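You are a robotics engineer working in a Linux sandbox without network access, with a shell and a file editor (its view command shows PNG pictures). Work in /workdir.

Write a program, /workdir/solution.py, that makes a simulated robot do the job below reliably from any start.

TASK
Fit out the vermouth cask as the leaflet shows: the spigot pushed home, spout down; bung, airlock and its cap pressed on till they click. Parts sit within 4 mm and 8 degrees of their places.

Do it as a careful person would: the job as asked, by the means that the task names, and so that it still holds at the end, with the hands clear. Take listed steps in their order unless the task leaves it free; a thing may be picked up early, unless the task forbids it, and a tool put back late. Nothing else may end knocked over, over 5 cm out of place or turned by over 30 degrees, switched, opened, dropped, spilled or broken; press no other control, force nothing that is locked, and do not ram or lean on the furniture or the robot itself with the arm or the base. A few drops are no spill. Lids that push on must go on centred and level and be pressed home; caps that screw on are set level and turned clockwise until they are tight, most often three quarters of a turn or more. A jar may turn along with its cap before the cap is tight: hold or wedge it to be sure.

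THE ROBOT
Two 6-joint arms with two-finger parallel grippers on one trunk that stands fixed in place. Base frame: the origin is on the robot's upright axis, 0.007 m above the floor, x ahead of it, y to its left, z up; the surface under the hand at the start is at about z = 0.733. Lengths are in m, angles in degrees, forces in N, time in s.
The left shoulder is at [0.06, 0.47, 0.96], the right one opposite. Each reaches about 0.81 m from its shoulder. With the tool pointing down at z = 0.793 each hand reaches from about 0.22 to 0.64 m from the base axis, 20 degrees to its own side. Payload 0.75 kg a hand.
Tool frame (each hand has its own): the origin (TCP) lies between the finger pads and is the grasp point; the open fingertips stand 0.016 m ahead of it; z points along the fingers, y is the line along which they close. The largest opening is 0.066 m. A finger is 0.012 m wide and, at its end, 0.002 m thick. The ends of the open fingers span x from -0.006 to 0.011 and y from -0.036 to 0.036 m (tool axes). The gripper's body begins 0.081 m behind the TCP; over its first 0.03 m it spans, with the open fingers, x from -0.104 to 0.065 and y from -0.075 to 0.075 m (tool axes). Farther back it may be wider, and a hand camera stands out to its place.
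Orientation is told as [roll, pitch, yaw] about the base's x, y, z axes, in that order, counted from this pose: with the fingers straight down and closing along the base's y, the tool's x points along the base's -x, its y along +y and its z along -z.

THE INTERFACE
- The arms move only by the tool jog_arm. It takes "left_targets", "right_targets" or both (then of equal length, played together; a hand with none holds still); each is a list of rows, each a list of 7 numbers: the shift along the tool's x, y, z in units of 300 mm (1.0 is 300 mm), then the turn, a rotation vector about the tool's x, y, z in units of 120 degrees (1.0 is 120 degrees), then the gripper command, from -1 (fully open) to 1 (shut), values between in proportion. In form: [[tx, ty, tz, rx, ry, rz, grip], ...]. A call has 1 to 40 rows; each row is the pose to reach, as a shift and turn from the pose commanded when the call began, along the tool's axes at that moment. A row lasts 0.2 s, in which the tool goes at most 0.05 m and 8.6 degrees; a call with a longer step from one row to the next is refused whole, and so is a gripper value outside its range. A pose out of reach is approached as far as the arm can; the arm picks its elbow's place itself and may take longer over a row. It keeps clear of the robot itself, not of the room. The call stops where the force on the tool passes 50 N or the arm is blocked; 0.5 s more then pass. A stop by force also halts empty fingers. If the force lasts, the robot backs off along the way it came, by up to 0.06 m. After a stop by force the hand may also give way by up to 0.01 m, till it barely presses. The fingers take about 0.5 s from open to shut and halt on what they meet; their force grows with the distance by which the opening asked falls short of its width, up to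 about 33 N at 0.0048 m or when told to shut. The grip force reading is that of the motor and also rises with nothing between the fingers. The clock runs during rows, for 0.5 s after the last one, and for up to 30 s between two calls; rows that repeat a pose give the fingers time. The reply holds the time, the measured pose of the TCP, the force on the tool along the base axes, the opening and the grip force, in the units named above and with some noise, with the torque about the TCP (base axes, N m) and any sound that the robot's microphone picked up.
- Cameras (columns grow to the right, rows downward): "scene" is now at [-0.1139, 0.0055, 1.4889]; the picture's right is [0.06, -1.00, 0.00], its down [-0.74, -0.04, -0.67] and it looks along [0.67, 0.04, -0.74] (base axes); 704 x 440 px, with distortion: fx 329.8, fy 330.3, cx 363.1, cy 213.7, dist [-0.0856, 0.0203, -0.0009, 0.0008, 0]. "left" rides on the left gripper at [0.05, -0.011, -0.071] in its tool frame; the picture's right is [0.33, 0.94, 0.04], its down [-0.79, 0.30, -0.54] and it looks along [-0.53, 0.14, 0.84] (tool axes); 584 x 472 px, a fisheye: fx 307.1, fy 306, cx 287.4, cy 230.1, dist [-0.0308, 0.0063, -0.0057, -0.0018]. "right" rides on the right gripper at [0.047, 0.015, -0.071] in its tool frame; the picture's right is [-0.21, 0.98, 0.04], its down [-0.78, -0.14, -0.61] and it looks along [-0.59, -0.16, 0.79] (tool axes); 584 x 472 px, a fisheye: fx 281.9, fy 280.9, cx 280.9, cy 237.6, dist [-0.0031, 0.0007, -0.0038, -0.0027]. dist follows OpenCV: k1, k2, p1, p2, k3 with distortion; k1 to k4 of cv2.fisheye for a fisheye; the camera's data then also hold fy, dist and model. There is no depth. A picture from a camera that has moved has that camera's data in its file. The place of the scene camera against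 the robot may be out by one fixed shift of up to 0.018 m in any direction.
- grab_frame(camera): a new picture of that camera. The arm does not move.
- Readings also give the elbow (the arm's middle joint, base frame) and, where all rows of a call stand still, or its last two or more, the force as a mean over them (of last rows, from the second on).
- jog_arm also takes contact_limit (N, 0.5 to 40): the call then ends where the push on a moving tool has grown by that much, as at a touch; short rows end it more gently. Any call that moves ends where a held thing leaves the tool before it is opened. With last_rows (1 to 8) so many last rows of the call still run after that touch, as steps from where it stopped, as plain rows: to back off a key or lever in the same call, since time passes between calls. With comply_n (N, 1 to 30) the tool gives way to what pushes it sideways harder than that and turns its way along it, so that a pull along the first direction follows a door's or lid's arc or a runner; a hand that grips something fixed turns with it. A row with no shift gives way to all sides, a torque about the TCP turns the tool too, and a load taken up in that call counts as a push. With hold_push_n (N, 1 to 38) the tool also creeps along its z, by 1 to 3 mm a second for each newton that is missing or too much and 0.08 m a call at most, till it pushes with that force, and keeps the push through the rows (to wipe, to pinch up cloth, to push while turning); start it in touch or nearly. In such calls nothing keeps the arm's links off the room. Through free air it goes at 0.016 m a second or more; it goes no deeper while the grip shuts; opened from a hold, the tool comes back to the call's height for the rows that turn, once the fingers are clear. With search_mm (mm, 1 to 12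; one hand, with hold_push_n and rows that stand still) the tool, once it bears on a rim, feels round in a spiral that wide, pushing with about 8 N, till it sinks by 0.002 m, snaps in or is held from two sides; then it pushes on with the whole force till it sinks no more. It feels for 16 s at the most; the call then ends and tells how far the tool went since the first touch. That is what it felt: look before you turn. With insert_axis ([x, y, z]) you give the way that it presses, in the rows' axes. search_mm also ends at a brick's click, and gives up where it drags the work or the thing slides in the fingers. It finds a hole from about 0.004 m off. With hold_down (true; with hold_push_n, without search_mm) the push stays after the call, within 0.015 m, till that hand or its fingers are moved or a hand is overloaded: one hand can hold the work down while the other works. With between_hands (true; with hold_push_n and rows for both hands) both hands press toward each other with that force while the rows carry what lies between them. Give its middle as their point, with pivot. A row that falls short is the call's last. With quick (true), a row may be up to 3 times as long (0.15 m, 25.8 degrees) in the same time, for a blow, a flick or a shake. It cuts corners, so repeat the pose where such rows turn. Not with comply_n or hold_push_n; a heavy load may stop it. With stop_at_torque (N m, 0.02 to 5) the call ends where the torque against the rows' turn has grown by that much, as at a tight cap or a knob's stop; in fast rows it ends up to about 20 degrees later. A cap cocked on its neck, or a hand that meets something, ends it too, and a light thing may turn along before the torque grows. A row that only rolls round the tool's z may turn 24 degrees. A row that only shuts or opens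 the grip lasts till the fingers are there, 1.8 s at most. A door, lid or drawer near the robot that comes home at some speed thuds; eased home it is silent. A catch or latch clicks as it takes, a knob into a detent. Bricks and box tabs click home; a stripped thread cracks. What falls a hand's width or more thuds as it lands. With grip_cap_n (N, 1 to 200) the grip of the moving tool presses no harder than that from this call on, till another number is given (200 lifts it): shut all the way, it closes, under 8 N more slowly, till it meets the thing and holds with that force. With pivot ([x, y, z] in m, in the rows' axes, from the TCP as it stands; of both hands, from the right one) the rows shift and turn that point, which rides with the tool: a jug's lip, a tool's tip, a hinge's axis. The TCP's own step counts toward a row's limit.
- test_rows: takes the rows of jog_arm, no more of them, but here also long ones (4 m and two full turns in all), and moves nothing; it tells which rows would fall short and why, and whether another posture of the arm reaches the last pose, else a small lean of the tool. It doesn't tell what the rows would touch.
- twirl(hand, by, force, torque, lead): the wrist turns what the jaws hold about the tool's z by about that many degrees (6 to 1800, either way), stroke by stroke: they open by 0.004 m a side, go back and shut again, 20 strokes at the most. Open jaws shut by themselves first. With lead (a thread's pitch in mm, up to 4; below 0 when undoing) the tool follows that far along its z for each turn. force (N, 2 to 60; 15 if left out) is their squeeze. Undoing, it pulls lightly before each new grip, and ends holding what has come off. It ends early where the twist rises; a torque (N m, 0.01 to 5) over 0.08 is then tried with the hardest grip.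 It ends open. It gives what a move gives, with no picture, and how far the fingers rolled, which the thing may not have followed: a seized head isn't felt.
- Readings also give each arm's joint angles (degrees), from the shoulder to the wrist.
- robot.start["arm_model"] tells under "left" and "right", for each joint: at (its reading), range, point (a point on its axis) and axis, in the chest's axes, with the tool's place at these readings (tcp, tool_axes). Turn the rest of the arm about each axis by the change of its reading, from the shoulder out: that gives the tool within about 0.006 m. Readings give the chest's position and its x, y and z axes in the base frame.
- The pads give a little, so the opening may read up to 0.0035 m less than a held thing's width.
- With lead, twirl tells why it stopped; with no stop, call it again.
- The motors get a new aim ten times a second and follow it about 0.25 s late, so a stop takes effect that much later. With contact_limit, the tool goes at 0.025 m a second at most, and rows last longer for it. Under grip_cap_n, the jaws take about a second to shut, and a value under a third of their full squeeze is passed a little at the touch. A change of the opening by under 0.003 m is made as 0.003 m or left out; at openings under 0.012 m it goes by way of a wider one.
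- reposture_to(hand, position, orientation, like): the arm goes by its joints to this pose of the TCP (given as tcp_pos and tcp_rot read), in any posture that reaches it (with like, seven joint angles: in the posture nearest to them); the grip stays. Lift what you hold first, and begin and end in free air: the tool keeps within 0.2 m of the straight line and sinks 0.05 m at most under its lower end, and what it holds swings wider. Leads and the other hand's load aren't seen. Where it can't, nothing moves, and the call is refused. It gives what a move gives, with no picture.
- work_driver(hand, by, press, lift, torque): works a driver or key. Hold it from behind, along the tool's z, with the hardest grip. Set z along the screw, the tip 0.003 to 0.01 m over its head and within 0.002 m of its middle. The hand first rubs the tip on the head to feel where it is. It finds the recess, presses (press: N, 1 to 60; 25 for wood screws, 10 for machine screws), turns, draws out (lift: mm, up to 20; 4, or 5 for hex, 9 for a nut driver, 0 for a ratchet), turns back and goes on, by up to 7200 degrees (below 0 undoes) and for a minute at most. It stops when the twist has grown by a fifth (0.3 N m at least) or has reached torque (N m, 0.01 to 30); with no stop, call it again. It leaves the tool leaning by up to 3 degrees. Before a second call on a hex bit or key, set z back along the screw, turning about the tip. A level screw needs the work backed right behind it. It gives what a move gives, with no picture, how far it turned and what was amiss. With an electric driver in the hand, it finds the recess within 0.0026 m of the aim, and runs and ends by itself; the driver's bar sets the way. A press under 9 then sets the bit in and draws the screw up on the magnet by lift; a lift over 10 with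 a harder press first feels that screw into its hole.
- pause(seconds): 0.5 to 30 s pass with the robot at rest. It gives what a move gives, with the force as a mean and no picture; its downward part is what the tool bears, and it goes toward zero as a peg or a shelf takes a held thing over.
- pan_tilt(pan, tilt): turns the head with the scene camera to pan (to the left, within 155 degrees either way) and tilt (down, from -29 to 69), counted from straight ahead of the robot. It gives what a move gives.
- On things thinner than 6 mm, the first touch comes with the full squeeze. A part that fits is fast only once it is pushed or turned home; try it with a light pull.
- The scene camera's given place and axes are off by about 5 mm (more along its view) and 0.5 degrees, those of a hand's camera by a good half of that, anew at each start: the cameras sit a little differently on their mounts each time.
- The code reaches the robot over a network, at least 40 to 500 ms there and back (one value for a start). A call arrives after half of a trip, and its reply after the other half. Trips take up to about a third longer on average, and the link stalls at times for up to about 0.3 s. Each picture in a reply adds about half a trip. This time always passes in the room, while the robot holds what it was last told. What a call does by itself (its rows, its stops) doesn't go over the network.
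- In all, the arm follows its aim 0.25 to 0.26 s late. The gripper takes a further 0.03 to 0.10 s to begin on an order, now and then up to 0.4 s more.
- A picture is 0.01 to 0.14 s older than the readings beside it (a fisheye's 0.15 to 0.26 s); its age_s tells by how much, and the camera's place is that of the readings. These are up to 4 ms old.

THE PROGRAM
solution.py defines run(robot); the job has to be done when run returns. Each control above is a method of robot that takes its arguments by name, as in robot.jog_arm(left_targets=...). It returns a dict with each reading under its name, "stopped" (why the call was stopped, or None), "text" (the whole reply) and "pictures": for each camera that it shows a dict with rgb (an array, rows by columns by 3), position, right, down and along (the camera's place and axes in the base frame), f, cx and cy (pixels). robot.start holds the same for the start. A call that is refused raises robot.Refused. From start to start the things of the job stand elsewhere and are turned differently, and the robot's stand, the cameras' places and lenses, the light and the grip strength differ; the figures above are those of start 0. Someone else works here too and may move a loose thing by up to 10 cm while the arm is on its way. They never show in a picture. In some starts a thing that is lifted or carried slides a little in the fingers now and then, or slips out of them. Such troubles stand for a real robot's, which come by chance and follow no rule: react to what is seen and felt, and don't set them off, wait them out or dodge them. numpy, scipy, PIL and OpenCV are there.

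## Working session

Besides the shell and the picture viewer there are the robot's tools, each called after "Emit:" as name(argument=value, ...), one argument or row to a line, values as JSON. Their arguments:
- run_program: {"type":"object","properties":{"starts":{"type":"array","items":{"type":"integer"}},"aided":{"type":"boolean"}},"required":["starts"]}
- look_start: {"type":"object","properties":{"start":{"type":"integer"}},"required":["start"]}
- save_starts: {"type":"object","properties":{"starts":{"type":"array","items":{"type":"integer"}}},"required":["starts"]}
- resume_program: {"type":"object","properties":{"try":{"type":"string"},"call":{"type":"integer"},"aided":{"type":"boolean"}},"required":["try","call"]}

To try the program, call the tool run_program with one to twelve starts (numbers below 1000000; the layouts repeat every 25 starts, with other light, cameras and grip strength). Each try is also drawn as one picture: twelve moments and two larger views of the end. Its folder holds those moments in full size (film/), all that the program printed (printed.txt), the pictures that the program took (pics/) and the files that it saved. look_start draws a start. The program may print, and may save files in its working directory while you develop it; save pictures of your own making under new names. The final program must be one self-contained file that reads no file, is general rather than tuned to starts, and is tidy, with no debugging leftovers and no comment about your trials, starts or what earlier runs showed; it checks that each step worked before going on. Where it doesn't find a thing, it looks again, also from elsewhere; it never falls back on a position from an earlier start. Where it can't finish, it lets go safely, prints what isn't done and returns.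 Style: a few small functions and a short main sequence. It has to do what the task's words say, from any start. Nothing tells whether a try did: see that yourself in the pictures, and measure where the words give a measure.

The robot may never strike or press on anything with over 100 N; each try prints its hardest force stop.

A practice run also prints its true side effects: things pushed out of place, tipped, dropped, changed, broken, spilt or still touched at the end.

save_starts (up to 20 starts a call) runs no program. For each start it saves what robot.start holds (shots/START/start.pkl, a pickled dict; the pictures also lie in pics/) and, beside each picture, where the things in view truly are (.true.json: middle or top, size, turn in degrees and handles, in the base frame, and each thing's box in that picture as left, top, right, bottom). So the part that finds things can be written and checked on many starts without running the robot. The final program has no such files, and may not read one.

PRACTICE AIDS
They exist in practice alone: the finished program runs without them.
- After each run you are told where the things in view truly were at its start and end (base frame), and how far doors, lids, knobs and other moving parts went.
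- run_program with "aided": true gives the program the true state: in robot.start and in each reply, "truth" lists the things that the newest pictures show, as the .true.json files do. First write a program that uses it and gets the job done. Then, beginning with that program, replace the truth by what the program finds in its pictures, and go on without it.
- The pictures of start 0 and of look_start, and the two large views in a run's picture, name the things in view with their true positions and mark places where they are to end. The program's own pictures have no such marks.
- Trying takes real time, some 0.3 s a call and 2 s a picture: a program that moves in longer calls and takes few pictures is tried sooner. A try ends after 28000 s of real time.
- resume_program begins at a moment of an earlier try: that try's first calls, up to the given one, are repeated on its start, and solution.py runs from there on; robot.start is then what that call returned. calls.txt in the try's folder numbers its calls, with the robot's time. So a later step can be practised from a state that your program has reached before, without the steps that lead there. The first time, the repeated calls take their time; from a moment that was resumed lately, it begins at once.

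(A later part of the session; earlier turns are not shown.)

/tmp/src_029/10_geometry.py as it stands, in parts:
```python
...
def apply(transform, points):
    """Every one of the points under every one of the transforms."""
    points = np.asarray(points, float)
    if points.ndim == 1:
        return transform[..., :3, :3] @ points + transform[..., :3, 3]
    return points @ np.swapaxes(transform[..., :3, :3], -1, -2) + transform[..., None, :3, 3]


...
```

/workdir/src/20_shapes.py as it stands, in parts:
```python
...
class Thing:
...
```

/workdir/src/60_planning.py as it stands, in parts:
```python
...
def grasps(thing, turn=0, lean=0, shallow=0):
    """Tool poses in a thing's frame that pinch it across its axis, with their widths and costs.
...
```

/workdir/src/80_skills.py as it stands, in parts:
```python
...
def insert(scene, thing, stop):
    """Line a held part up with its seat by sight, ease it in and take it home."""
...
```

```bash
cd /workdir; cat src/60_planning.py src/70_scene.py
```

```text
# ---------------------------------------------------------------------------- planning

FINGER_BALLS = np.concatenate([np.linspace(tip, base, 9) for tip, base in [
    ((-.5, 1, 15.5, 1), (-17, 10, -33, 7)), ((6, 1, 15.5, 1), (21, 10, -33, 7)), ((2.5, 1, 15.5, 1), (2, 17, -35, 13))]]
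    + [box((-9, 14), [16], (-45, -62), [15])])
HAND_BALLS = np.r_[FINGER_BALLS, FINGER_BALLS * [1, -1, 1, 1],
                   box((-8, 6), range(-60, 61, 15), [-86], [15]), box((-19, 17), (-72, 72), (-94, -77), [4]),
                   box([-96], (-10, 10), [-107], [16]), box([-77], (-10, 10), [-116], [16]),
                   [(-52, 0, -123, 15), (-20, 3, -115, 24), (0, 3, -115, 24), (0, 0, -150, 36), (0, 0, -180, 30), (0, 0, -200, 32)]]
JAW_TRAVEL = np.outer(np.sign(HAND_BALLS[:, 1]) * (HAND_BALLS[:, 2] > -70), Y / 2)
FOREARM_BALLS = box([0], [0], range(0, 300, 30), [34])
PITCHES = np.arange(-130, 131, 10) * DEG
BACK_OFF, LIFT, PLAY = 45, 35, 16
PINCH = np.array([2.7, 0, 10.5])


def hand_balls(widths):
    return HAND_BALLS[:, :3] + np.multiply.outer(np.minimum(widths, OPEN), JAW_TRAVEL)


def clearance(arm, joints, widths, things, load=np.zeros((0, 3))):
    """For each posture, the least gap between the things and the hand, its camera, its load or the forearm."""
    frames = chain(arm.base, joints)
    centres = np.concatenate([apply(frames[5], hand_balls(widths)), apply(frames[5], [apply(arm.mount, -11 * Z), *load]),
                              apply(frames[2], FOREARM_BALLS[:, :3])], -2)
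    radii = np.r_[HAND_BALLS[:, 3], 14, np.zeros(len(load)), FOREARM_BALLS[:, 3]]
    return np.min([(thing.distance(centres, 70) - radii).min(-1) for thing in things], axis=0)


def rate(arm, tools, widths, things):
    """Cost and postures of short runs of tool poses (stations x runs), with the jaws' widths."""
    options = arm.postures(np.array(tools))
    margins = np.minimum(options - JOINT_RANGE[0], JOINT_RANGE[1] - options)
    strain = np.exp(-np.abs(margins) / (8 * DEG)).sum(3) + 2 * np.exp(-(options[..., 4] / (14 * DEG)) ** 2)
    swing = np.abs(np.diff(options, axis=1)).max((1, 3), initial=0)
    costs = np.where((margins > 0).all((1, 3)) & (swing < 1), strain.max(1) + swing ** 2, np.inf)
    postures = np.where((costs[0] <= costs[1])[:, None], *np.nan_to_num(options))
    costs = costs.min(0)
    for joints, width in zip(postures, np.broadcast_to(widths, postures.shape[:2])):
        fine = np.isfinite(costs)
        if fine.any():
            gaps = clearance(arm, joints[fine], width[fine], things)
            costs[fine] += np.where(gaps > .5, 2.5 / (np.abs(gaps) + .5), np.inf)
    return costs, postures


def arch(arm, ends, shifts):
    """A smooth way between two postures, drawn towards the places that lie so far off their own."""
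    options = np.nan_to_num(arm.postures(pose(shifts) @ arm.tool_at(ends)) - ends)
    pulls = np.clip(ends + options[norm(options, axis=2).argmin(0), [0, 1]].clip(-1, 1), *JOINT_RANGE)
    knots = np.array([ends[0], *pulls.repeat(2, 0), ends[1]])[:, None]
    share = np.linspace(0, 1, int(np.abs(np.diff(knots, axis=0)).sum(0).max() / (5 * DEG)) + 5)[:, None]
    while len(knots) > 1:
        knots = knots[:-1] + np.diff(knots, axis=0) * (share - .1 * np.sin(2 * np.pi * share))
    return knots[0]


def route(arm, goal, things):
    """A clear way through joint space: straight if it can be, else arched as little as needed."""
    ends = np.array([arm.joints, goal])
    load = apply(arm.grasp, arm.load.shape.corners[::3] * arm.load.scale) if arm.load else []
    room = clearance(arm, ends, arm.width, things, load)
    for ample, height in product((18, 10, 5), np.linspace(0, 350, 150)):
        path = arch(arm, ends, height * DICE.normal(Z, .4, (2, 3)))
        dense = ndimage.zoom(path, (2.5, 1), order=1, mode='nearest')
        places = arm.tool_at(dense)[:, :3, 3]
        needed = np.minimum(ample, (room - 3 + .1 * norm(places[:, None] - places[[0, -1]], axis=2)).min(1))
        if (clearance(arm, dense, arm.width, things, load) > needed).all():
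            return path[1:]
    raise Setback(f'no clear way for the {arm.side} arm')


def grasps(thing, turn=0, lean=0, shallow=0):
    """Tool poses in a thing's frame that pinch it across its axis, with their widths and costs.

    The fingers hide a thin hold from the camera, unless the hand leans that way."""
    ways = [(azimuth + turn * (sides is AROUND), height * thing.scale, width * thing.scale, pitch + lean)
            for azimuth, (height, width, sides), pitch in product(AROUND, HOLDS[thing.name], PITCHES) if azimuth in sides]
    azimuths, heights, widths, pitches = np.transpose(ways)
    tools = pose(np.outer(heights, Z)) @ spin(Z, azimuths) @ spin(Y, pitches) @ FINGERS_DOWN @ pose(-PINCH - shallow * Z)
    gaps = (thing.distance(apply(thing.pose @ tools, hand_balls(widths + 5))) - HAND_BALLS[:, 3]).min(1)
    return tools, widths, np.where(gaps > 2, (widths < 12) * np.exp(.3 + pitches / (25 * DEG)) + shallow / 4, np.inf)


@dataclass
class Stop:
    """Ways for one arm to hold a part at one place; indexing picks one of them."""
    arm: Arm
    place: np.ndarray
    cost: np.ndarray
    tool: np.ndarray        # in the part's frame
    width: np.ndarray
    backed_off: np.ndarray  # the posture with the open hand clear of the part
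    lifted: np.ndarray      # the posture with the part clear of the place

    def __getitem__(self, index):
        return Stop(self.arm, self.place, *(ways[index] for ways in list(vars(self).values())[2:]))


def rate_stop(arm, thing, family, places, things, pressed=False):
    """Rate the grasps on a part that is taken or left at the first of the places, and moved by the others."""
    tools, widths, costs = family
    held = np.array(places)[:, None] @ tools
    tilt = np.arccos(np.clip(-held[..., 2, 2].max(0), -1, 1))
    fine, postures = np.isfinite(costs) & (tilt < 95 * DEG), np.zeros((len(places) + 3, len(tools), 6))
    costs = np.where(fine, costs + tilt ** 2 + np.maximum(0, -held[0, :, 2, 0]), np.inf)
    approach = [held[0, fine] @ pose(-back * Z) for back in (BACK_OFF, BACK_OFF / 2, 0)]
    jaws = [widths[fine] + PLAY] * 3 + [widths[fine]] * len(places)
    extra, postures[:, fine] = rate(arm, [*approach, *held[:, fine]], jaws, things)
    costs[fine] += extra + pressed * np.exp((58 - postures[2, fine, 2] / DEG) / 12)
    count = len(tools) // min(thing.shape.turns, len(AROUND))
    best = costs.reshape(-1, count).argmin(0) * count + np.arange(count)
    return Stop(arm, places[0], costs, tools, widths, postures[0], postures[-1])[best]


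def lifting(place, way=LIFT * Z):
    return pose(np.outer([0, .5, 1], way)) @ place


def ease_of_taking(scene, thing, tries=30):
    """The least cost of taking a loose part, and the grasps for it; in a tight spot, odd ones are tried too."""
    options, places = [], lifting(thing.pose)
    while len(options) < tries and all(cost > 6 for cost, _ in options):
        family = grasps(thing, *DICE.uniform(0, [15 * DEG, 10 * DEG, 6]) * bool(options))
        options.append((min(rate_stop(arm, thing, family, places, scene.around(thing)).cost.min() for arm in scene.arms), family))
    return min(options, key=lambda option: option[0])


def table_places(scene, thing):
    """For each of a part's stances, its usual one first, poses in which it could be set down."""
    for stance in sorted(stances(thing), key=lambda stance: round(abs(stance[2, 2] - PARTS[thing.name].stands))):
        yaws = [0] if thing.shape.turns == ROUND and abs(stance[2, 2]) > .99 else AROUND[::4]
        yield [pose(spot, yaw * Z) @ stance for spot, yaw in product(scene.free_spots(thing), yaws)]


def plan_carry(scene, thing):
    """Start and end of the first leg on the easiest way to the seat, and whether that leg gets there.

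    A part that is not round may go in askew, to be turned afterwards."""
    part, family, seat = PARTS[thing.name], ease_of_taking(scene, thing)[1], scene.seat(thing)
    nodes, tolls = [], []

    def add(places, toll, pressed=False):
        nodes.append([rate_stop(arm, thing, family, places, scene.around(thing), pressed) for arm in scene.arms])
        tolls.append(toll)

    add(lifting(thing.pose), 0)
    rolls = [0] if thing.shape.turns == ROUND else np.arange(-90, 91, 15) * DEG
    for roll in rolls:
        add(lifting(seat @ spin(Z, roll), (part.depth + 15) * seat[:3, 2]), 2 * bool(roll) + 2 * abs(roll), part.snaps)
    for places in [[], *table_places(scene, thing)]:
        for place in places:
            add(lifting(place), 4)
        costs = np.array([np.r_[left.cost, right.cost] for left, right in nodes])
        legs = np.array([(costs + row).min(1) + tolls for row in costs])
        totals, previous = sparse.csgraph.dijkstra(legs, indices=0, return_predecessors=True)
        goal = end = 1 + totals[1:1 + len(rolls)].argmin()
        if totals[goal] < (np.inf if places else 11):
            while previous[end]:
                end = previous[end]
            return *easiest(zip(nodes[0], nodes[end]))[1:], end == goal
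    raise Setback(f'no hand can take the {thing.name} to its seat')


def easiest(legs):
    """Cost, start and end of the easiest of some legs, each a pair of stops, with its best grasp."""
    options = [(np.inf, None, None)]
    for start, end in legs:
        grasp = (start.cost + end.cost).argmin()
        options.append((start.cost[grasp] + end.cost[grasp], start[grasp], end[grasp]))
    return min(options, key=lambda option: option[0])


def plan_aside(scene, thing, later):
    """Start and end of a leg to a place on the table that is in the open now and in the later scene."""
    family, things = ease_of_taking(scene, thing)[1], scene.around(thing)
    starts = [rate_stop(arm, thing, family, lifting(thing.pose), things) for arm in scene.arms]
    cost, *leg = easiest((start, rate_stop(start.arm, thing, family, lifting(place), things + later.around(thing)))
                         for start, place in product(starts, next(table_places(later, thing))))
    if cost == np.inf:
        raise Setback(f'no hand can set the {thing.name} aside')
    return leg


def plan_shift(scene, thing, place, pressed=False):
    """Start and end of a leg that slides or turns a thing towards a place, as far as one grasp allows."""
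    things, family, way = scene.around(thing), grasps(thing), glide(thing.pose, nearest_alike(place, thing), 40)
    for count in range(len(way), 0, -1):
        places = [thing.pose, *way[:count]]
        cost, *leg = easiest((rate_stop(arm, thing, family, places, things, pressed),
                              rate_stop(arm, thing, family, places[::-1], things)) for arm in scene.arms)
        if cost < (25 if count > 1 else np.inf):
            return leg
    raise Setback(f'no hand can shift the {thing.name}')


# --------------------------------------------------------------------------- the scene

VIEWPOINTS = np.array([  # for the left hand: place, lean about x and y, and yaw; the right hand mirrors them
    (240, 300, 1060, 0, 15, -20), (220, 60, 1030, 0, 0, 0), (250, 120, 1050, -20, 15, 70), (420, 120, 1080, -10, 0, 50),
    (520, 260, 1080, 0, 0, -75), (500, 420, 1080, 15, -15, -150), (360, 500, 1080, -15, -25, -100),
    (280, 500, 1070, 25, 15, -10)])
PARKED = (260, 420, 1070, 0, 0, 0)
SOUGHT = {'block': (BLOCK, 'wood'), 'rest': (REST, 'dark'), **{name: (part.shape, part.colour) for name, part in PARTS.items()}}
SEEN = .3
LIMITS = np.array([9, 4, 8 * DEG, 7 * DEG])


class Scene:
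    """The arms, where everything is, and which parts are fitted."""

    def __init__(self, robot):
        self.arms = [Arm(robot, 'left'), Arm(robot, 'right')]
        self.things, self.fitted, self.snapped, self.corrected = {}, set(), set(), []
        self.table_top = self.cask_place = None

    def around(self, thing=None):
        return [PLATFORM] + [other for other in self.things.values() or [UNSEEN] if other is not thing]

    def imagine(self, names, drawn_out=0):
        """The scene as it would be with these parts fitted and the cask so far in front of its place."""
        other = copy(self)
        other.things = {**self.things, 'cask': replace(self.things['cask'], pose=self.cask_place @ pose(-drawn_out * X))}
        for name in names:
            other.things[name] = replace(self.things[name], pose=other.seat(self.things[name]))
        return other

    def seat(self, thing):
        part = PARTS[thing.name]
        return self.things[part.host].pose @ pose(part.seat[:3, 3] * (thing.scale - 1)) @ part.seat

    def misfit(self, thing):
        """How far a part is from home: sideways, outward, in tilt and in roll."""
        off = twist(inv(nearest_alike(self.seat(thing), thing)) @ thing.pose)
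        return np.array([norm(off[:2]), off[2], norm(off[3:5]), abs(off[5])])

    def in_seat(self, thing):
        part = PARTS.get(thing.name)
        return part and (np.abs(self.misfit(thing)) < [6, part.depth * thing.scale - 2, 15 * DEG, np.inf]).all()

    def is_home(self, thing):
        """Half of the limits is aimed for; a part gets more of them once it is fitted, or as it is corrected."""
        share = min(.9, .5 + .06 * self.corrected.count(thing) + .3 * (thing in self.fitted))
        return thing in self.snapped if PARTS[thing.name].snaps else (np.abs(self.misfit(thing)) < share * LIMITS).all()

    def undone(self):
        return [name for name in PARTS if name not in self.things or not self.is_home(self.things[name])]

    def free_spots(self, thing):
        """Roomy places on the table, spread over the area where things stood."""
        spots = PLAN[::5, ::5].reshape(-1, 3) + self.things['table'].pose[:3, 3]
        spots = spots[(spots[:, :2] @ self.table_top[:, :2].T + self.table_top[:, 2]).max(1) < -thing.shape.radius]
        room = np.min([other.distance(spots + height * Z, 100) for other in self.around(thing) if other.name != 'table'
                       for height in (5, 50)], axis=0)
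        while room.max() > thing.shape.radius + 10:
            yield spots[room.argmax()]
            room[norm(spots - spots[room.argmax()], axis=1) < 70] = 0

    def room_for_cask(self, drawn_out):
        cask = self.imagine([], drawn_out).things['cask']
        others = [thing for thing in self.things.values() if thing.name in SOUGHT and thing not in self.fitted]
        return cask.place(BOARD)[:, 0].min() > 180 and all(cask.distance(other.place(other.shape.inside)).min() > 6 for other in others)

    def hover(self, arm, viewpoint):
        x, y, z, roll, pitch, yaw = viewpoint * np.tile([1, arm.sign], 3)
        tool = pose((x, y, z), (roll * DEG, pitch * DEG, 0)) @ spin(Z, yaw * DEG) @ FINGERS_DOWN
        if norm((tool - arm.tool)[:3, 3]) > 20:
            for posture in arm.postures(pose(np.outer(range(0, 100, 20), Z)) @ tool)[0]:
                if posture[2] > JOINT_RANGE[0, 2] and clearance(arm, posture[None], OPEN, self.around())[0] > 15:
                    return self.move(arm, posture)

    def move(self, arm, posture):
        arm.reset_aim()
        arm.follow(route(arm, posture, self.around(arm.load)))

    def travel(self, arm, posture):
        self.hover(self.arms[arm is self.arms[0]], PARKED)
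        self.move(arm, posture)

    def survey(self, scatter):
        """Pictures from all over the table; with scatter, from fresh places."""
        views = []
        for arm, other in (self.arms, self.arms[::-1]):
            self.hover(other, PARKED)
            for viewpoint in VIEWPOINTS:
                self.hover(arm, viewpoint + scatter * DICE.uniform(-1, 1, 6) * [15, 30, 0, 5, 5, 15])
                if arm.grip < OPEN:
                    arm.set_grip(OPEN)
                views.append(arm.look())
        return views

    def take_stock(self, scatter=True):
        """Look over the table and find everything that is not fitted yet."""
        views = self.survey(scatter)
        if self.things:
            self.move_cask(find_cask(views).pose)
            self.watch_cask(views)
        else:
            self.get_bearings(views)
        cask = self.things['cask']
        known = [PLATFORM, cask, self.things['leaflet'], *self.fitted]
        chart = Chart(views, cask.pose[2, 3], known)
        for name, (shape, colour) in SOUGHT.items():
            thing = self.things.get(name) or Thing(name, shape, np.eye(4), cask.scale)
            if thing not in known:
                met, place = search(thing, best_views(thing, views, known), known, (2, 2, 1, 1, 1, 6))
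                if met < 1.6 * SEEN:
                    met, place = unless_clearly((met, place), find(thing, colour, chart, views, known))
                if met > SEEN:
                    self.things[name], thing.pose = thing, place
                    chart.erase(thing)
                    known.append(thing)
                elif name in PARTS:
                    raise Setback(f'the {name} was not found')
        if self.table_top is None:
            corners = np.concatenate([thing.place(thing.shape.corners) for thing in known[1:]])
            self.table_top = ConvexHull(corners[corners[:, 2] < cask.pose[2, 3] + 20, :2]).equations

    def get_bearings(self, views):
        """Calibrate the arms, and find the cask, the table under it and the leaflet."""
        calibrate(self.arms, views, np.geomspace(.08, .006, 10))
        spots = calibrate(self.arms, views, np.geomspace(.01, .003, 6))
        cask = find_cask(views)
        leaflet = find_leaflet(spots, views, cask)
        calibrate(self.arms, views, np.geomspace(.006, .003, 4), [cask, leaflet])
        self.things = {'cask': cask, 'leaflet': leaflet, 'table': Thing('table', TABLE, pose(cask.pose[2, 3] * Z))}
        self.cask_place = cask.pose

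    def move_cask(self, place):
        cask = self.things['cask']
        riders = set(filter(self.in_seat, self.things.values())) - {arm.load for arm in self.arms}
        for thing in (*riders, cask):
            thing.pose = place @ inv(cask.pose) @ thing.pose

    def watch_cask(self, views):
        cask = self.things['cask']
        level = self.cask_place @ nudge(twist(inv(self.cask_place) @ cask.pose) * [1, 1, 0, 0, 0, 1])
        met, place = search(replace(cask, pose=level), views, self.around(), (3, 3, .4, .2, .2, 1), tries=6)
        if met < .45:
            raise Setback('the cask is not where it was')
        self.move_cask(place)

    def watch(self, view, thing):
        """Bring the pose of a part up to date, in the hand, in its seat or on the table."""
        sight, pinch = ([view], self.around()), view.tool @ pose(PINCH)
        if thing is view.arm.load:
            met, place = unless_clearly(search(thing, *sight, (.7, .7, .7, 1, 1, 1), pinch, 3),
                                        search(thing, *sight, (4, .7, 4, 1, 8, 1), pinch, 16))
        elif self.in_seat(thing):
            met, place = search(thing, *sight, (1, 1, 2, 1.5, 1.5, 15), thing.pose, 16)
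            off = twist(inv(self.seat(thing)) @ place)
            sunk = replace(thing, pose=self.seat(thing) @ nudge(off * [.5, .5, 0, 0, 0, 1]))
            met, place = unless_clearly(search(sunk, *sight, (1, 1, .3, .7, .7, 3), sunk.pose, 6), (met * (off[2] > -2), place))
        else:
            met, place = search_lying(thing, *sight, self.things['table'].pose[2, 3], (6, 6, 1, 1.5, 1.5, 8))
        if met < SEEN:
            self.fitted.discard(thing)
            raise Setback(f'the {thing.name} is not where it should be')
        thing.pose = place
        if thing is view.arm.load:
            view.arm.grasp = inv(view.arm.tool) @ place
```

```bash
cd /workdir; cat src/80_skills.py; cat dev/tail.py; cat dev/build.sh dev/l.sh
```

```text
# ----------------------------------------------------------------------------- handling

def inspect(scene, arm, thing):
    """Look at a part at the cask, and at what it sits on unless that is fast."""
    view = arm.look()
    scene.watch_cask([view])
    if thing.name == 'handle':
        scene.watch(view, scene.things['spigot'])
    scene.watch(view, thing)


def visit(scene, thing, stop):
    """Bring the open hand up to a part, and look at it from there."""
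    stop.arm.set_grip(stop.width + PLAY)
    scene.travel(stop.arm, stop.backed_off)
    if scene.in_seat(thing):
        inspect(scene, stop.arm, thing)
    else:
        scene.watch(stop.arm.look(), thing)


def take(scene, thing, stop):
    arm = stop.arm
    scene.fitted.discard(thing)
    arm.line(thing.pose @ stop.tool @ pose(-25 * Z))
    arm.settle(thing.pose @ stop.tool)
    arm.set_grip(0)
    if not -8 < arm.width - stop.width < 4 or arm.width < 3:
        let_go(arm)
        raise Setback(f'the {arm.side} hand missed the {thing.name}')
    arm.load, arm.grasp, arm.heard_click = thing, inv(arm.tool) @ thing.pose, False


def let_go(arm):
    arm.load = None
    arm.set_grip(arm.width + 4.5)
    arm.set_grip(arm.width + PLAY - 3)
    arm.line(arm.tool @ pose(-BACK_OFF * Z), 8)


def hold_at(arm, place):
    """The tool pose that brings the arm's load to a place."""
    return nearest_alike(place, arm.load) @ inv(arm.grasp)


def set_down(scene, thing, stop):
    arm = stop.arm
    scene.travel(arm, stop.lifted)
    with suppress(Setback):
        scene.watch(arm.look(), thing)
    arm.settle(hold_at(arm, pose(5 * Z) @ stop.place))
    arm.line(hold_at(arm, pose(-1 * Z) @ stop.place), 2)
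    let_go(arm)
    scene.watch(arm.look(), thing)


def insert(scene, thing, stop):
    """Line a held part up with its seat by sight, ease it in and take it home."""
    arm, part, roll = stop.arm, PARTS[thing.name], inv(scene.seat(thing)) @ stop.place
    mouth = part.depth * thing.scale
    scene.travel(arm, stop.lifted)
    inspect(scene, arm, thing)
    for aside in (0 * X, 0 * X, 0 * X, X, Y, -X, -Y):
        arm.line(hold_at(arm, scene.seat(thing) @ roll @ pose(aside + (mouth + 7) * Z)), 5)
        inspect(scene, arm, thing)
        arm.settle(hold_at(arm, scene.seat(thing) @ roll @ pose(aside + (mouth + 3) * Z)))
        arm.line(hold_at(arm, scene.seat(thing) @ roll @ pose(aside + max(mouth - 8, 1) * Z)), 2)
        if part.snaps and not scene.in_seat(thing):
            arm.push(-8 * Z, arm.grasp[:3, 3])
        inspect(scene, arm, thing)
        if scene.in_seat(thing):
            return push_home(scene, arm, scene.seat(thing) @ roll)
        if part.host in scene.undone():
            break
    raise Setback(f'the {thing.name} does not go in')


def press(scene, arm, direction):
    """Bear on the load harder and harder until it clicks."""
    with suppress(Setback):
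        for force in range(6, 45, 6):
            if not arm.heard_click and scene.misfit(arm.load)[1] > -5:
                arm.push(force * direction, arm.grasp[:3, 3])
        arm.push(0 * direction)


def push_home(scene, arm, place):
    """Slide the load to its place, press it on if it is of that kind, let go and check it."""
    thing = arm.load
    if PARTS[thing.name].snaps:
        arm.line(hold_at(arm, place), 3)
        press(scene, arm, -place[:3, 2])
    else:
        arm.line(hold_at(arm, place @ pose(place[2, 2] * Z)), 3)
        arm.settle(hold_at(arm, place @ pose(place[2, 2] * Z)))
    let_go(arm)
    if arm.heard_click and PARTS[thing.name].snaps:
        scene.snapped.add(thing)
    inspect(scene, arm, thing)
    if thing in scene.snapped:
        thing.pose = scene.seat(thing)


def carry(scene, thing, start, end, to_seat=False):
    """Take a part to its seat or to a place on the table; if that fails, put it back."""
    arm = start.arm
    visit(scene, thing, start)
    take(scene, thing, start)
    try:
        arm.line(pose(LIFT * Z) @ arm.tool)
        (insert if to_seat else set_down)(scene, thing, end)
    except Setback:
        if arm.load and arm.width > start.width / 2 and not scene.in_seat(thing):
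            set_down(scene, thing, start)
        raise


def correct(scene, thing):
    """Set right a part that is in its seat but not home. The loose handle comes out before the spigot is touched."""
    handle = scene.things['handle']
    if thing.name == 'spigot' and scene.in_seat(handle):
        return carry(scene, handle, *plan_aside(scene, handle, scene))
    start, end = plan_shift(scene, thing, scene.seat(thing), PARTS[thing.name].snaps)
    aim = inv(scene.seat(thing)) @ end.place
    visit(scene, thing, start)
    if not scene.is_home(thing):
        scene.corrected.append(thing)
        take(scene, thing, start)
        scene.watch(start.arm.look(), thing)
        push_home(scene, start.arm, scene.seat(thing) @ aim)


def slide_cask(scene, drawn_out):
    """By its collar, slide the bare cask to so far in front of its place."""
    cask, place = scene.things['cask'], scene.imagine([], drawn_out).things['cask'].pose
    if norm((place - cask.pose)[:3, 3]) > 12:
        start, end = plan_shift(scene, cask, place)
        visit(scene, cask, start)
        take(scene, cask, start)
        end.arm.line(pose(2 * Z) @ end.arm.tool)
        end.arm.line(hold_at(end.arm, pose(2 * Z) @ end.place), 3)
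        end.arm.settle(hold_at(end.arm, end.place))
        let_go(end.arm)
        scene.watch_cask([end.arm.look()])


# ----------------------------------------------------------------------------- the job

def fit_parts(scene):
    """Work on the first part that is not home, until all are."""
    for _ in range(30):
        if not scene.undone():
            return
        thing = scene.things[scene.undone()[0]]
        if scene.in_seat(thing):
            correct(scene, thing)
        else:
            carry(scene, thing, *plan_carry(scene, thing))
        if scene.is_home(thing):
            scene.fitted.add(thing)
    raise Setback('the parts do not stay home')


def bring_out(scene):
    """Move parts into the open that the fitted cask would hem in; if need be, draw it forward meanwhile."""
    for count, name in enumerate(PARTS):
        thing, later = scene.things[name], scene.imagine(list(PARTS)[:count])
        cost = ease_of_taking(later, thing)[0]
        if cost > 6:
            costs = {way: ease_of_taking(scene.imagine([], way), thing, 3)[0] + 2 * bool(way) + way / 20
                     for way in range(0, 91, 15) if not way or scene.room_for_cask(way)}
            if min(costs.values()) < cost - 1:
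                slide_cask(scene, min(costs, key=costs.get))
                carry(scene, thing, *plan_aside(scene, thing, later))
    slide_cask(scene, 0)


def assemble(scene):
    handle = scene.things['handle']
    if not scene.fitted:
        bring_out(scene)
    fit_parts(scene)
    visit(scene, handle, plan_shift(scene, handle, handle.pose)[0])
    fit_parts(scene)


def clear_hands(scene):
    for arm in scene.arms:
        with suppress(Setback):
            holding, arm.load = arm.load and arm.width > 3, None
            if holding:
                let_go(arm)
            scene.hover(arm, PARKED)


def run(robot):
    scene = Scene(robot)
    for attempt in range(8):
        try:
            scene.take_stock(scatter=attempt > 0)
            assemble(scene)
            break
        except Setback as reason:
            print('Looking again, because', reason)
        finally:
            clear_hands(scene)
    print('Not fitted: ' + ', '.join(scene.undone()) if scene.undone() else 'All parts are fitted.')


# ---- dev recorder
import pickle as _pk, time as _tm, traceback as _tb, os as _os
np.set_printoptions(precision=1,suppress=True,linewidth=220)
_LOG=open('log.txt','w',1);_ST={'n':0,'pic':0,'t':0,'ims':[],'rec':[],'sum':[]};_D=np.repeat([1,DEG],3)
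def _log(*a): print('[%d %.0fs]'%(_ST['n'],_ST['t']),*a,file=_LOG)
class _Rec:
    def __init__(s,r): s.r=r;s.start=r.start;s.Refused=r.Refused
    def __getattr__(s,k):
        def f(**kw):
            _ST['n']+=1
            try: r=getattr(s.r,k)(**kw)
            except s.Refused as e: _log('REFUSED',k,e);raise
            _ST['t']=r.get('t',_ST['t']);ex=[l for l in r['text'].split('\n') if not l.startswith(('left','right','chest','head','t:','stops so far'))]
            if k=='grab_frame':
                _ST['pic']+=1
                for p in r['pictures'].values(): p['no']=_ST['pic'];p['truth']=r.get('truth')
            else:
                _ST['reply']=r
                if ex: _log('   TEXT',k,ex)
            return r
        return f
def _crop(view,t,screens,label,n=240):
    c=t.middle;half=t.shape.radius*1.35;z=unit(c-view.eye);x=unit(np.cross(z,Z+1e-3*X));y=np.cross(z,x);g=np.linspace(-half,half,n)
    im=cv2.remap(view.picture['rgb'],view.project(c+g[None,:,None]*x+g[:,None,None]*y).astype(np.float32),None,cv2.INTER_LINEAR)[...,::-1]
    im=(255*(im/255.)**.75).astype(np.uint8).copy();P,_=t.outline(view.eye);P=P[view.sees(P,[s for s in screens if s.name!=t.name])]
    r=P-view.eye;r=r[r@z>0];r=r/(r@z)[:,None]*norm(c-view.eye)
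    for u,v in (np.c_[r@x,r@y]+half)/(2*half)*(n-1):
        if 0<=u<n-1 and 0<=v<n-1: im[int(v):int(v)+2,int(u):int(u)+2]=(0,255,0)
    cv2.putText(im,label,(2,14),0,.45,(0,0,0),3);cv2.putText(im,label,(2,14),0,.45,(255,255,255),1)
    _os.makedirs('w',exist_ok=True);cv2.imwrite('w/%03d_%s.jpg'%(len(_ST['rec'])-1,t.name),im)
def _snap(S): return dict(things={k:(t.pose.copy(),t.scale) for k,t in S.things.items()},fitted=[t.name for t in S.fitted],snapped=[t.name for t in S.snapped],top=S.table_top,cask_place=S.cask_place,call=_ST['n'],
    arms=[{k:(v.copy() if isinstance(v,np.ndarray) else v.name if isinstance(v,Thing) else v) for k,v in vars(a).items() if k!='robot'} for a in S.arms])
def _vw(v): return dict(side=v.arm.side,reading=v.reading,width=v.width,pic={k:x for k,x in v.picture.items() if k!='rgb'})
def _keep(S,kind,views,name=None):
    _ST['rec'].append(None)
    with open('rec.pkl','ab') as f: _pk.dump(dict(_snap(S),kind=kind,name=name,views=[_vw(v) for v in views]),f)
def _wrap(owner,name):
    def deco(g):
        f=owner[name] if isinstance(owner,dict) else getattr(owner,name)
        w=lambda *a,**k:g(f,*a,**k)
        owner.__setitem__(name,w) if isinstance(owner,dict) else setattr(owner,name,w)
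    return deco
@_wrap(globals(),'search')
def _(f,*a,**k): m=f(*a,**k);_ST.setdefault('mets',[]).append(round(float(m[0]),2));return m
@_wrap(Scene,'watch')
def _(f,S,view,t,*a,**k):
    _keep(S,'watch',[view],t.name);P=t.pose.copy();_ST['mets']=[];mode='hand' if t is view.arm.load else 'seat' if S.in_seat(t) else 'table';ax=view.tool@pose(PINCH) if mode=='hand' else P
    try: return f(S,view,t,*a,**k)
    finally:
        _log('  watch#%d'%(len(_ST['rec'])-1),t.name,mode,_ST['mets'],twist(inv(ax)@t.pose@inv(P)@ax)/_D,*(['misfit',twist(inv(nearest_alike(S.seat(t),t))@t.pose)/_D] if t.name in PARTS and S.misfit(t)[0]<15 else []))
        _crop(view,t,S.around(),'%d %s %s'%(len(_ST['rec'])-1,mode,_ST['mets']))
@_wrap(Scene,'watch_cask')
def _(f,S,views):
    c=S.things['cask'];P=c.pose.copy();_ST['mets']=[]
    try: return f(S,views)
    finally: _log('  cask',_ST['mets'],twist(inv(P)@c.pose)/_D)
@_wrap(Scene,'survey')
def _(f,S,*a,**k): V=f(S,*a,**k);_keep(S,'survey',V);_log('survey#%d'%(len(_ST['rec'])-1));return V
@_wrap(Scene,'take_stock')
def _(f,S,*a,**k):
    _ST['S']=S;old={n:t.middle for n,t in S.things.items()};f(S,*a,**k);_keep(S,'stock',[])
    _log('STOCK#%d'%(len(_ST['rec'])-1),*['%s %s z%.2f;'%(n,t.middle.round(),t.pose[2,2]) for n,t in S.things.items() if n not in old or norm(old[n]-t.middle)>3],'missing',[n for n in SOUGHT if n not in S.things])
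def _stop(s): T=s.place@s.tool;return '%s cost %.1f tilt %.0f h %.0f w %.1f at %s q %s'%(s.arm.side,s.cost,np.arccos(-T[2,2]*.99999)/DEG,apply(s.tool,PINCH)[2],s.width,s.place[:3,3].round(),(s.lifted/DEG).round())
for _n in('visit','insert','set_down'):
    @_wrap(globals(),_n)
    def _(f,S,t,s,*a,n=_n):
        _keep(S,n,[],t.name);_log(n.upper()+'#%d'%(len(_ST['rec'])-1),t.name,_stop(s));_ST['sum'].append({'visit':t.name[:3]+s.arm.side[0].upper(),'insert':'>','set_down':'_'}[n]);r=f(S,t,s,*a)
        return r
@_wrap(globals(),'take')
def _(f,S,t,s): f(S,t,s);_log('  width %.1f'%s.arm.width)
def _force(a): r=_ST['reply'];return np.array(r.get(a.side+'_mean force',r[a.side+'_ft_force']))
@_wrap(Arm,'push')
def _(f,a,force,*k):
    f(a,force,*k);S=_ST['S'];t=a.load;_log('  push %.0f'%norm(force),'F',_force(a),*([twist(inv(nearest_alike(S.seat(t),t))@t.pose)/_D] if t else []),'w %.1f'%a.width)
@_wrap(Arm,'play')
def _(f,a,aims):
    r=dict(side=a.side,aim0=a.aim.copy(),q0=a.reading.copy(),aims=np.array(aims),off=a.offset.copy(),heading=a.heading.copy(),goal=getattr(a,'goal',None),load=a.load and a.load.name,by=[x.name for x in _tb.extract_stack()[-14:-1] if x.name not in('_','<lambda>')])
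    try: f(a,aims)
    finally:
        with open('plays.pkl','ab') as g: _pk.dump(dict(r,q=a.reading.copy(),F=_force(a),call=_ST['n']),g)
@_wrap(Arm,'settle')
def _(f,a,tool,*k):
    n=_ST['n'];f(a,tool,*k);_log('  settle',_ST['n']-n,twist(inv(tool)@a.tool)/_D,'F',_force(a))
def _sb(s,*a): Exception.__init__(s,*a);_log('SETBACK',*a,[x.name for x in _tb.extract_stack()[:-1] if x.name not in('_','<lambda>')][-4:],[round(b.width,1) for b in _ST['S'].arms]);_ST['sum'].append('!')
Setback.__init__=_sb
@_wrap(globals(),'run')
def _(f,robot):
    t0=_tm.time()
    try: f(_Rec(robot))
    except Exception: _log(_tb.format_exc());print(_tb.format_exc()[-600:])
    S=_ST.get('S');_keep(S,'end',[]);_log('END',' '.join(_ST['sum']),'fitted',len(S.fitted));print(' '.join(_ST['sum']),'| fitted',len(S.fitted),'| real %.0f cpu %.0f'%(_tm.time()-t0,_tm.process_time()))
#!/bin/bash
# build.sh [dev]
cd /workdir; cat src/*.py > solution.py
[ "$1" = dev ] && cat dev/tail.py $2 >> solution.py
python3 -m py_compile solution.py && wc -l solution.py; rm -rf __pycache__
#!/bin/bash
# l.sh run from_call to_call [grep -v pattern]
f=$(ls /workdir/runs/${1/_/_start}/log.txt)
awk -v a=$2 -v b=$3 '/^\[/{n=substr($1,2)+0; if(n>=a&&n<=b){$2="";$1=n;print}}' $f | grep -v "${4:-zzzz}" | sed 's/  */ /g; s/\[ /[/g; s/ \]/]/g; s/-0\. /0 /g; s/\([0-9]\)\.\([] ]\)/\1\2/g; s/\([[ -]\)0\./\1./g' | cut -c1-${W:-170}
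```

```bash
cd /workdir; dev/build.sh dev; time python3 dev/mock.py | sort -n | cut -c1-170
```

```text
1518 solution.py
 0 | cup L1/20 >1 | spi L2/19 >1 L6/61 R2/25 | han L1/30 >2 FAIL no hand can shift the handle 6s
 1 | cup R1/10 >2 | spi L2/12 >3 | han L1/20 >1 L1/20 FAIL no hand can shift the handle 5s
 2 | cup R1/10 >2 | spi L1/19 >1 L4/41 | han R1/10 >4 | bun L1/10 >1 | air R1/21 >2 | flo R2/50 >5 | cap L1/20 >1 10s
 3 | cup L1/20 >1 | spi L3/17 >3 | han L1/10 >2 L1/30 FAIL no hand can shift the handle 5s
 4 | cup R1/10 _1 L1/10 >2 | spi L2/9 >2 L4/25 FAIL no hand can take the handle to its seat 11s
 5 | cup L1/10 >2 | spi L1/9 >2 L4/48 | han R2/30 >2 FAIL no hand can shift the handle 6s
 6 | cup L1/10 >1 | spi L2/9 >2 L3/25 | han R1/20 >2 | bun R1/40 >4e49 | air R2/28 >2 | flo R2/50 >4 | cap L1/20 >2 10s
 7 | cup L1/10 >1 | spi L1/9 >2 L3/25 | han R1/30 >3 | bun R1/40 >3e53 | air R2/22 >2 | flo R2/40 >4 | cap L2/30 >1 11s
 8 | cup L1/10 >1 | spi L1/9 >2 L2/20 | han L1/10 >2 | bun R1/0 _1 L1/10 >1 | air R3/41 _2 L2/31 >2 | flo L2/20 >3 | cap R1/0 _1 L1/20 >1 25s
 9 | cup L1/10 >1 | spi L1/8 >2 | han R1/40 >4 | bun L1/20 >2 | air L1/9 >3 | flo L2/20 >4 | cap R2/30 _1 L1/20 >2 16s
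10 | cup L1/10 >1 | spi L2/19 >2 L3/33 | han R1/30 >3 | bun L1/30 >2 | air R1/7 >4 | flo L2/30 >4 | cap R1/30 _1 L1/40 >2 13s
11 | cas L0/0 | air L2/13 _1 | cas L0/0 | cup L1/20 >1 | spi L3/17 >2 L3/41 | han R1/20 >4 | bun R2/50 >5e46 | air L2/21 >2 | flo L2/20 >4 | cap R3/60 >5e51 25s
12 | cup L1/10 >1 | spi L2/19 >2 L1/18 | han R1/0 >3 | bun R1/40 >2 | air R3/30 >2 | flo R2/40 >4 | cap R1/40 >3 11s
13 | cas L1/0 | flo L2/30 _1 | cas L1/0 | cup L1/10 >1 | spi L2/9 >2 L2/20 | han R2/40 >3 | bun L1/20 >1 | air R1/7 >5e51 | flo L2/10 >3 | cap L1/20 >2 20s
14 | cup L1/10 >1 | spi L1/19 >2 L2/31 | han R2/40 _1 R1/16 _2 L3/10 >4 L2/20 FAIL no hand can shift the handle 16s
15 | cup L1/10 >1 | spi L2/9 >2 L2/33 | han L1/10 >2 L1/30 FAIL no hand can shift the handle 5s
17 | cup L1/10 >1 | spi L1/9 >2 R4/10 L1/25 | han R1/10 >2 | bun R1/40 >3e51 | air L2/8 >3 | flo R2/50 >4 | cap R2/50 >3e54 13s
18 | cup L1/10 >1 | spi L2/17 >2 L2/36 | han R0/0 >3 | bun R1/30 >2 | air R2/31 >2 | flo R2/30 >4 | cap R1/40 >2 12s
19 | cup L1/10 >2 | spi L4/31 _2 L1/1 >3 L2/18 | han R1/10 >3 | bun R1/30 >2 | air R1/12 >3 | flo R2/30 >4 | cap R1/40 >2 16s
20 | cup R1/10 >2 | spi L2/15 >3 | han R1/10 >2 | bun R1/40 >2 | air R1/12 >3 | flo R2/40 >4 | cap L1/30 >2 12s
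21 | cap L3/30 _1 | cup L1/10 >2 | spi L1/1 >3 L2/10 | han R1/30 >3 | bun L1/10 >1 | air R1/12 >3 | flo R3/60 >5 | cap L1/10 >1 20s
22 | cup R1/30 >2 | spi L2/19 >2 | han R2/30 >4 | bun R4/60 >6e47 | air R1/7 >4 | flo L2/30 >4 | cap L1/40 >2 10s
23 | cup R1/20 >1 | spi L2/19 >1 L6/61 | han R1/30 >2 FAIL no hand can shift the handle 5s
24 | cup L1/10 >2 | spi L4/25 >3 L3/48 | han R1/10 >1 L2/20 FAIL no hand can shift the handle 9s
real	2m32.422s
user	4m51.015s
sys	0m1.923s
```

```bash
cd /workdir; cat dev/mock.py; cat > /tmp/g.py <<'E'
import sys; sys.path.insert(0,'/workdir/dev')
from x import *
for k in (.93,.96,1,1.05):
  for n in HOLDS:
    sh=CASK if n=='cask' else PARTS[n].shape
    t=Thing(n,sh,np.eye(4),k)
    tools,w,c=grasps(t)
    hs=apply(tools,PINCH)[:,2]/k
    out=[]
    for h in np.unique(hs.round(1)):
        m=(abs(hs-h)<.06)&np.isfinite(c)
        p=np.degrees(np.arccos(-tools[m][:,2,2])).round()
        out.append((h,sorted(set(p.astype(int).tolist()))))
    print(k,n,out)
E
python3 /tmp/g.py
```

```text
# kinematic dry run of the skills on the stored layouts
from x import *
import x,traceback
from multiprocessing import Pool
def job(n,prep=None):
    S,V=lay_scene(n);log=[];cur={'t':None}
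    if prep: prep(S)
    def follow(a,path):
        path=np.array(path);things=[t for t in S.around(a.load) if t is not cur['t']]
        g=clearance(a,path,a.width,things).min()
        if g<0: log.append('GAP%.0f'%g)
        if (path<JOINT_RANGE[0]-4*DEG).any() or (path>JOINT_RANGE[1]+4*DEG).any(): log.append('RANGE')
        if np.abs(np.diff(np.r_[[a.joints],path],axis=0)).max()>25*DEG: log.append('JUMP')
        a.reading=path[-1]-a.offset
        if a.load: a.load.pose=a.tool@a.grasp
    def set_grip(a,w):
        a.grip=min(w,OPEN);a.width=a.grip if w else cur['w']
    Arm.follow=follow;Arm.reset_aim=lambda a:0;Arm.set_grip=set_grip;Arm.look=lambda a:None;Scene.watch=lambda *a,**k:0;Scene.watch_cask=lambda *a:0
    def push(a,f,p=0): a.heard_click=True
    Arm.push=push
    def take_(S,thing,stop):
        if cur['t'] is not thing: log.append('| '+thing.name[:3])
        cur['t']=thing;cur['w']=stop.width;T=thing.pose@stop.tool;log.append('%s%.0f/%.0f'%(stop.arm.side[0].upper(),stop.cost,np.arccos(-T[2,2]*.99999)/DEG));take0(S,thing,stop)
    def wrap(f,c):
        def g(scene,thing,stop):
            T=stop.place@stop.tool;log.append('%s%.0f'%(c,stop.cost)+('e%.0f'%(stop.lifted[2]/DEG) if c=='>' and PARTS[thing.name].snaps and stop.lifted[2]<55*DEG else ''));f(scene,thing,stop)
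        return g
    x.take=take_;x.insert=wrap(insert0,'>');x.set_down=wrap(down0,'_')
    for a in S.arms: a.heard_click=0;a.grip=OPEN;a.reading=a.postures(pose((300,400*a.sign,1070))@FINGERS_DOWN)[0]
    t0=time.time()
    try: assemble(S)
    except Setback as e: log.append('FAIL '+str(e))
    print('%2d'%n,*log,'%.0fs'%(time.time()-t0),flush=True)
take0,insert0,down0=take,insert,set_down
if __name__=='__main__': Pool(2).map(job,[int(a) for a in sys.argv[1:]] or sorted(LAY),1)
0.93 cask [(np.float64(191.5), [0, 10, 50, 60, 70])]
0.93 cup [(np.float64(18.0), [-9223372036854775808, 0, 10, 20, 30, 40, 50, 60, 70, 80, 90, 100, 110, 120, 130])]
0.93 spigot [(np.float64(50.0), [60, 70, 80, 90, 100, 110, 120]), (np.float64(58.0), [80, 90, 100, 110, 120, 130])]
0.93 handle [(np.float64(31.0), [0, 10, 20, 30, 40, 50, 60, 70, 80, 90, 100, 110, 120, 130]), (np.float64(33.0), [])]
0.93 bung [(np.float64(20.0), [-9223372036854775808, 0, 10, 20, 30, 40, 50, 60, 70, 80, 90, 100, 110, 120, 130]), (np.float64(22.5), [-9223372036854775808, 0, 10, 20, 30, 40, 50, 60, 70, 80, 90, 100, 110, 120, 130])]
0.93 airlock [(np.float64(38.0), [-9223372036854775808, 0, 10, 20, 30, 40, 50, 60, 70, 80, 90, 100, 110, 120, 130]), (np.float64(52.0), [-9223372036854775808, 0, 10, 20, 30, 40, 50, 60, 70, 80, 90, 100, 110, 120, 130])]
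0.93 float [(np.float64(24.0), [-9223372036854775808, 0, 10, 20, 30, 40, 50, 60, 70, 80, 90, 100, 110, 120, 130]), (np.float64(49.0), [-9223372036854775808, 0, 10, 20, 30, 40, 50, 60, 70, 80, 90, 100])]
0.93 cap [(np.float64(19.0), [-9223372036854775808, 0, 60]), (np.float64(22.0), [-9223372036854775808, 0, 10, 20, 30, 40, 50, 60, 70, 80])]
0.96 cask [(np.float64(191.5), [0, 10, 20, 50, 60, 70])]
0.96 cup [(np.float64(18.0), [-9223372036854775808, 0, 10, 20, 30, 40, 50, 60, 70, 80, 90, 100, 110, 120, 130])]
0.96 spigot [(np.float64(50.0), [60, 70, 80, 90, 100, 110, 120]), (np.float64(58.0), [80, 90, 100, 110, 120, 130])]
0.96 handle [(np.float64(31.0), [0, 10, 20, 30, 40, 50, 60, 70, 80, 90, 100, 110, 120, 130]), (np.float64(33.0), [])]
0.96 bung [(np.float64(20.0), [-9223372036854775808, 0, 10, 20, 30, 40, 50, 60, 70, 80, 90, 100, 110, 120, 130]), (np.float64(22.5), [-9223372036854775808, 0, 10, 20, 30, 40, 50, 60, 70, 80, 90, 100, 110, 120, 130])]
0.96 airlock [(np.float64(38.0), [-9223372036854775808, 0, 10, 20, 30, 40, 50, 60, 70, 80, 90, 100, 110, 120, 130]), (np.float64(52.0), [-9223372036854775808, 0, 10, 20, 30, 40, 50, 60, 70, 80, 90, 100, 110, 120, 130])]
0.96 float [(np.float64(24.0), [-9223372036854775808, 0, 10, 20, 30, 40, 50, 60, 70, 80, 90, 100, 110, 120, 130]), (np.float64(49.0), [-9223372036854775808, 0, 10, 20, 30, 40, 50, 60, 70, 80, 90, 100])]
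0.96 cap [(np.float64(19.0), [-9223372036854775808, 0, 10, 60]), (np.float64(22.0), [-9223372036854775808, 0, 10, 20, 30, 40, 50, 60, 70])]
1 cask [(np.float64(191.5), [0, 10, 20, 30, 40, 50, 60, 70])]
1 cup [(np.float64(18.0), [-9223372036854775808, 0, 10, 20, 30, 40, 50, 60, 70, 80, 90, 100, 110, 120, 130])]
1 spigot [(np.float64(50.0), [60, 70, 80, 90, 100, 110, 120]), (np.float64(58.0), [70, 80, 90, 100, 110, 120, 130])]
1 handle [(np.float64(31.0), [0, 10, 20, 30, 40, 50, 60, 70, 80, 90, 100, 110, 120, 130]), (np.float64(33.0), [])]
1 bung [(np.float64(20.0), [-9223372036854775808, 0, 10, 20, 30, 40, 50, 60, 70, 80, 90, 100, 110, 120, 130]), (np.float64(22.5), [-9223372036854775808, 0, 10, 20, 30, 40, 50, 60, 70, 80, 90, 100, 110, 120, 130])]
1 airlock [(np.float64(38.0), [-9223372036854775808, 0, 10, 20, 30, 40, 50, 60, 70, 80, 90, 100, 110, 120, 130]), (np.float64(52.0), [-9223372036854775808, 0, 10, 20, 30, 40, 50, 60, 70, 80, 90, 100, 110, 120, 130])]
1 float [(np.float64(24.0), [-9223372036854775808, 0, 10, 20, 30, 40, 50, 60, 70, 80, 90, 100, 110, 120, 130]), (np.float64(49.0), [-9223372036854775808, 0, 10, 20, 30, 40, 50, 60, 70, 80, 90, 100])]
1 cap [(np.float64(19.0), [-9223372036854775808, 0, 10, 20, 30, 40, 50, 60, 70]), (np.float64(22.0), [-9223372036854775808, 0, 10, 20, 30, 40, 50, 60, 70, 80])]
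1.05 cask [(np.float64(191.5), [0, 10, 20, 30, 40, 50, 60, 70])]
1.05 cup [(np.float64(18.0), [-9223372036854775808, 0, 10, 20, 30, 40, 50, 60, 70, 80, 90, 100, 110, 120, 130])]
1.05 spigot [(np.float64(50.0), [60, 70, 80, 90, 100, 110, 120]), (np.float64(58.0), [70, 80, 90, 100, 110, 120, 130])]
1.05 handle [(np.float64(31.0), [0, 10, 20, 30, 40, 50, 60, 70, 80, 90, 100, 110, 120, 130]), (np.float64(33.0), [])]
1.05 bung [(np.float64(20.0), [-9223372036854775808, 0, 10, 20, 30, 40, 50, 60, 70, 80, 90, 100, 110, 120, 130]), (np.float64(22.5), [-9223372036854775808, 0, 10, 20, 30, 40, 50, 60, 70, 80, 90, 100, 110, 120, 130])]
1.05 airlock [(np.float64(38.0), [-9223372036854775808, 0, 10, 20, 30, 40, 50, 60, 70, 80, 90, 100, 110, 120, 130]), (np.float64(52.0), [-9223372036854775808, 0, 10, 20, 30, 40, 50, 60, 70, 80, 90, 100, 110, 120, 130])]
1.05 float [(np.float64(24.0), [-9223372036854775808, 0, 10, 20, 30, 40, 50, 60, 70, 80, 90, 100, 110, 120, 130]), (np.float64(49.0), [-9223372036854775808, 0, 10, 20, 30, 40, 50, 60, 70, 80, 90, 100, 110])]
1.05 cap [(np.float64(19.0), [-9223372036854775808, 0, 10, 20, 30, 40, 50, 60, 70]), (np.float64(22.0), [-9223372036854775808, 0, 10, 20, 30, 40, 50, 60, 70, 80])]/tmp/g.py:12: RuntimeWarning: invalid value encountered in arccos
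  p=np.degrees(np.arccos(-tools[m][:,2,2])).round()
/tmp/g.py:13: RuntimeWarning: invalid value encountered in cast
  out.append((h,sorted(set(p.astype(int).tolist()))))
```

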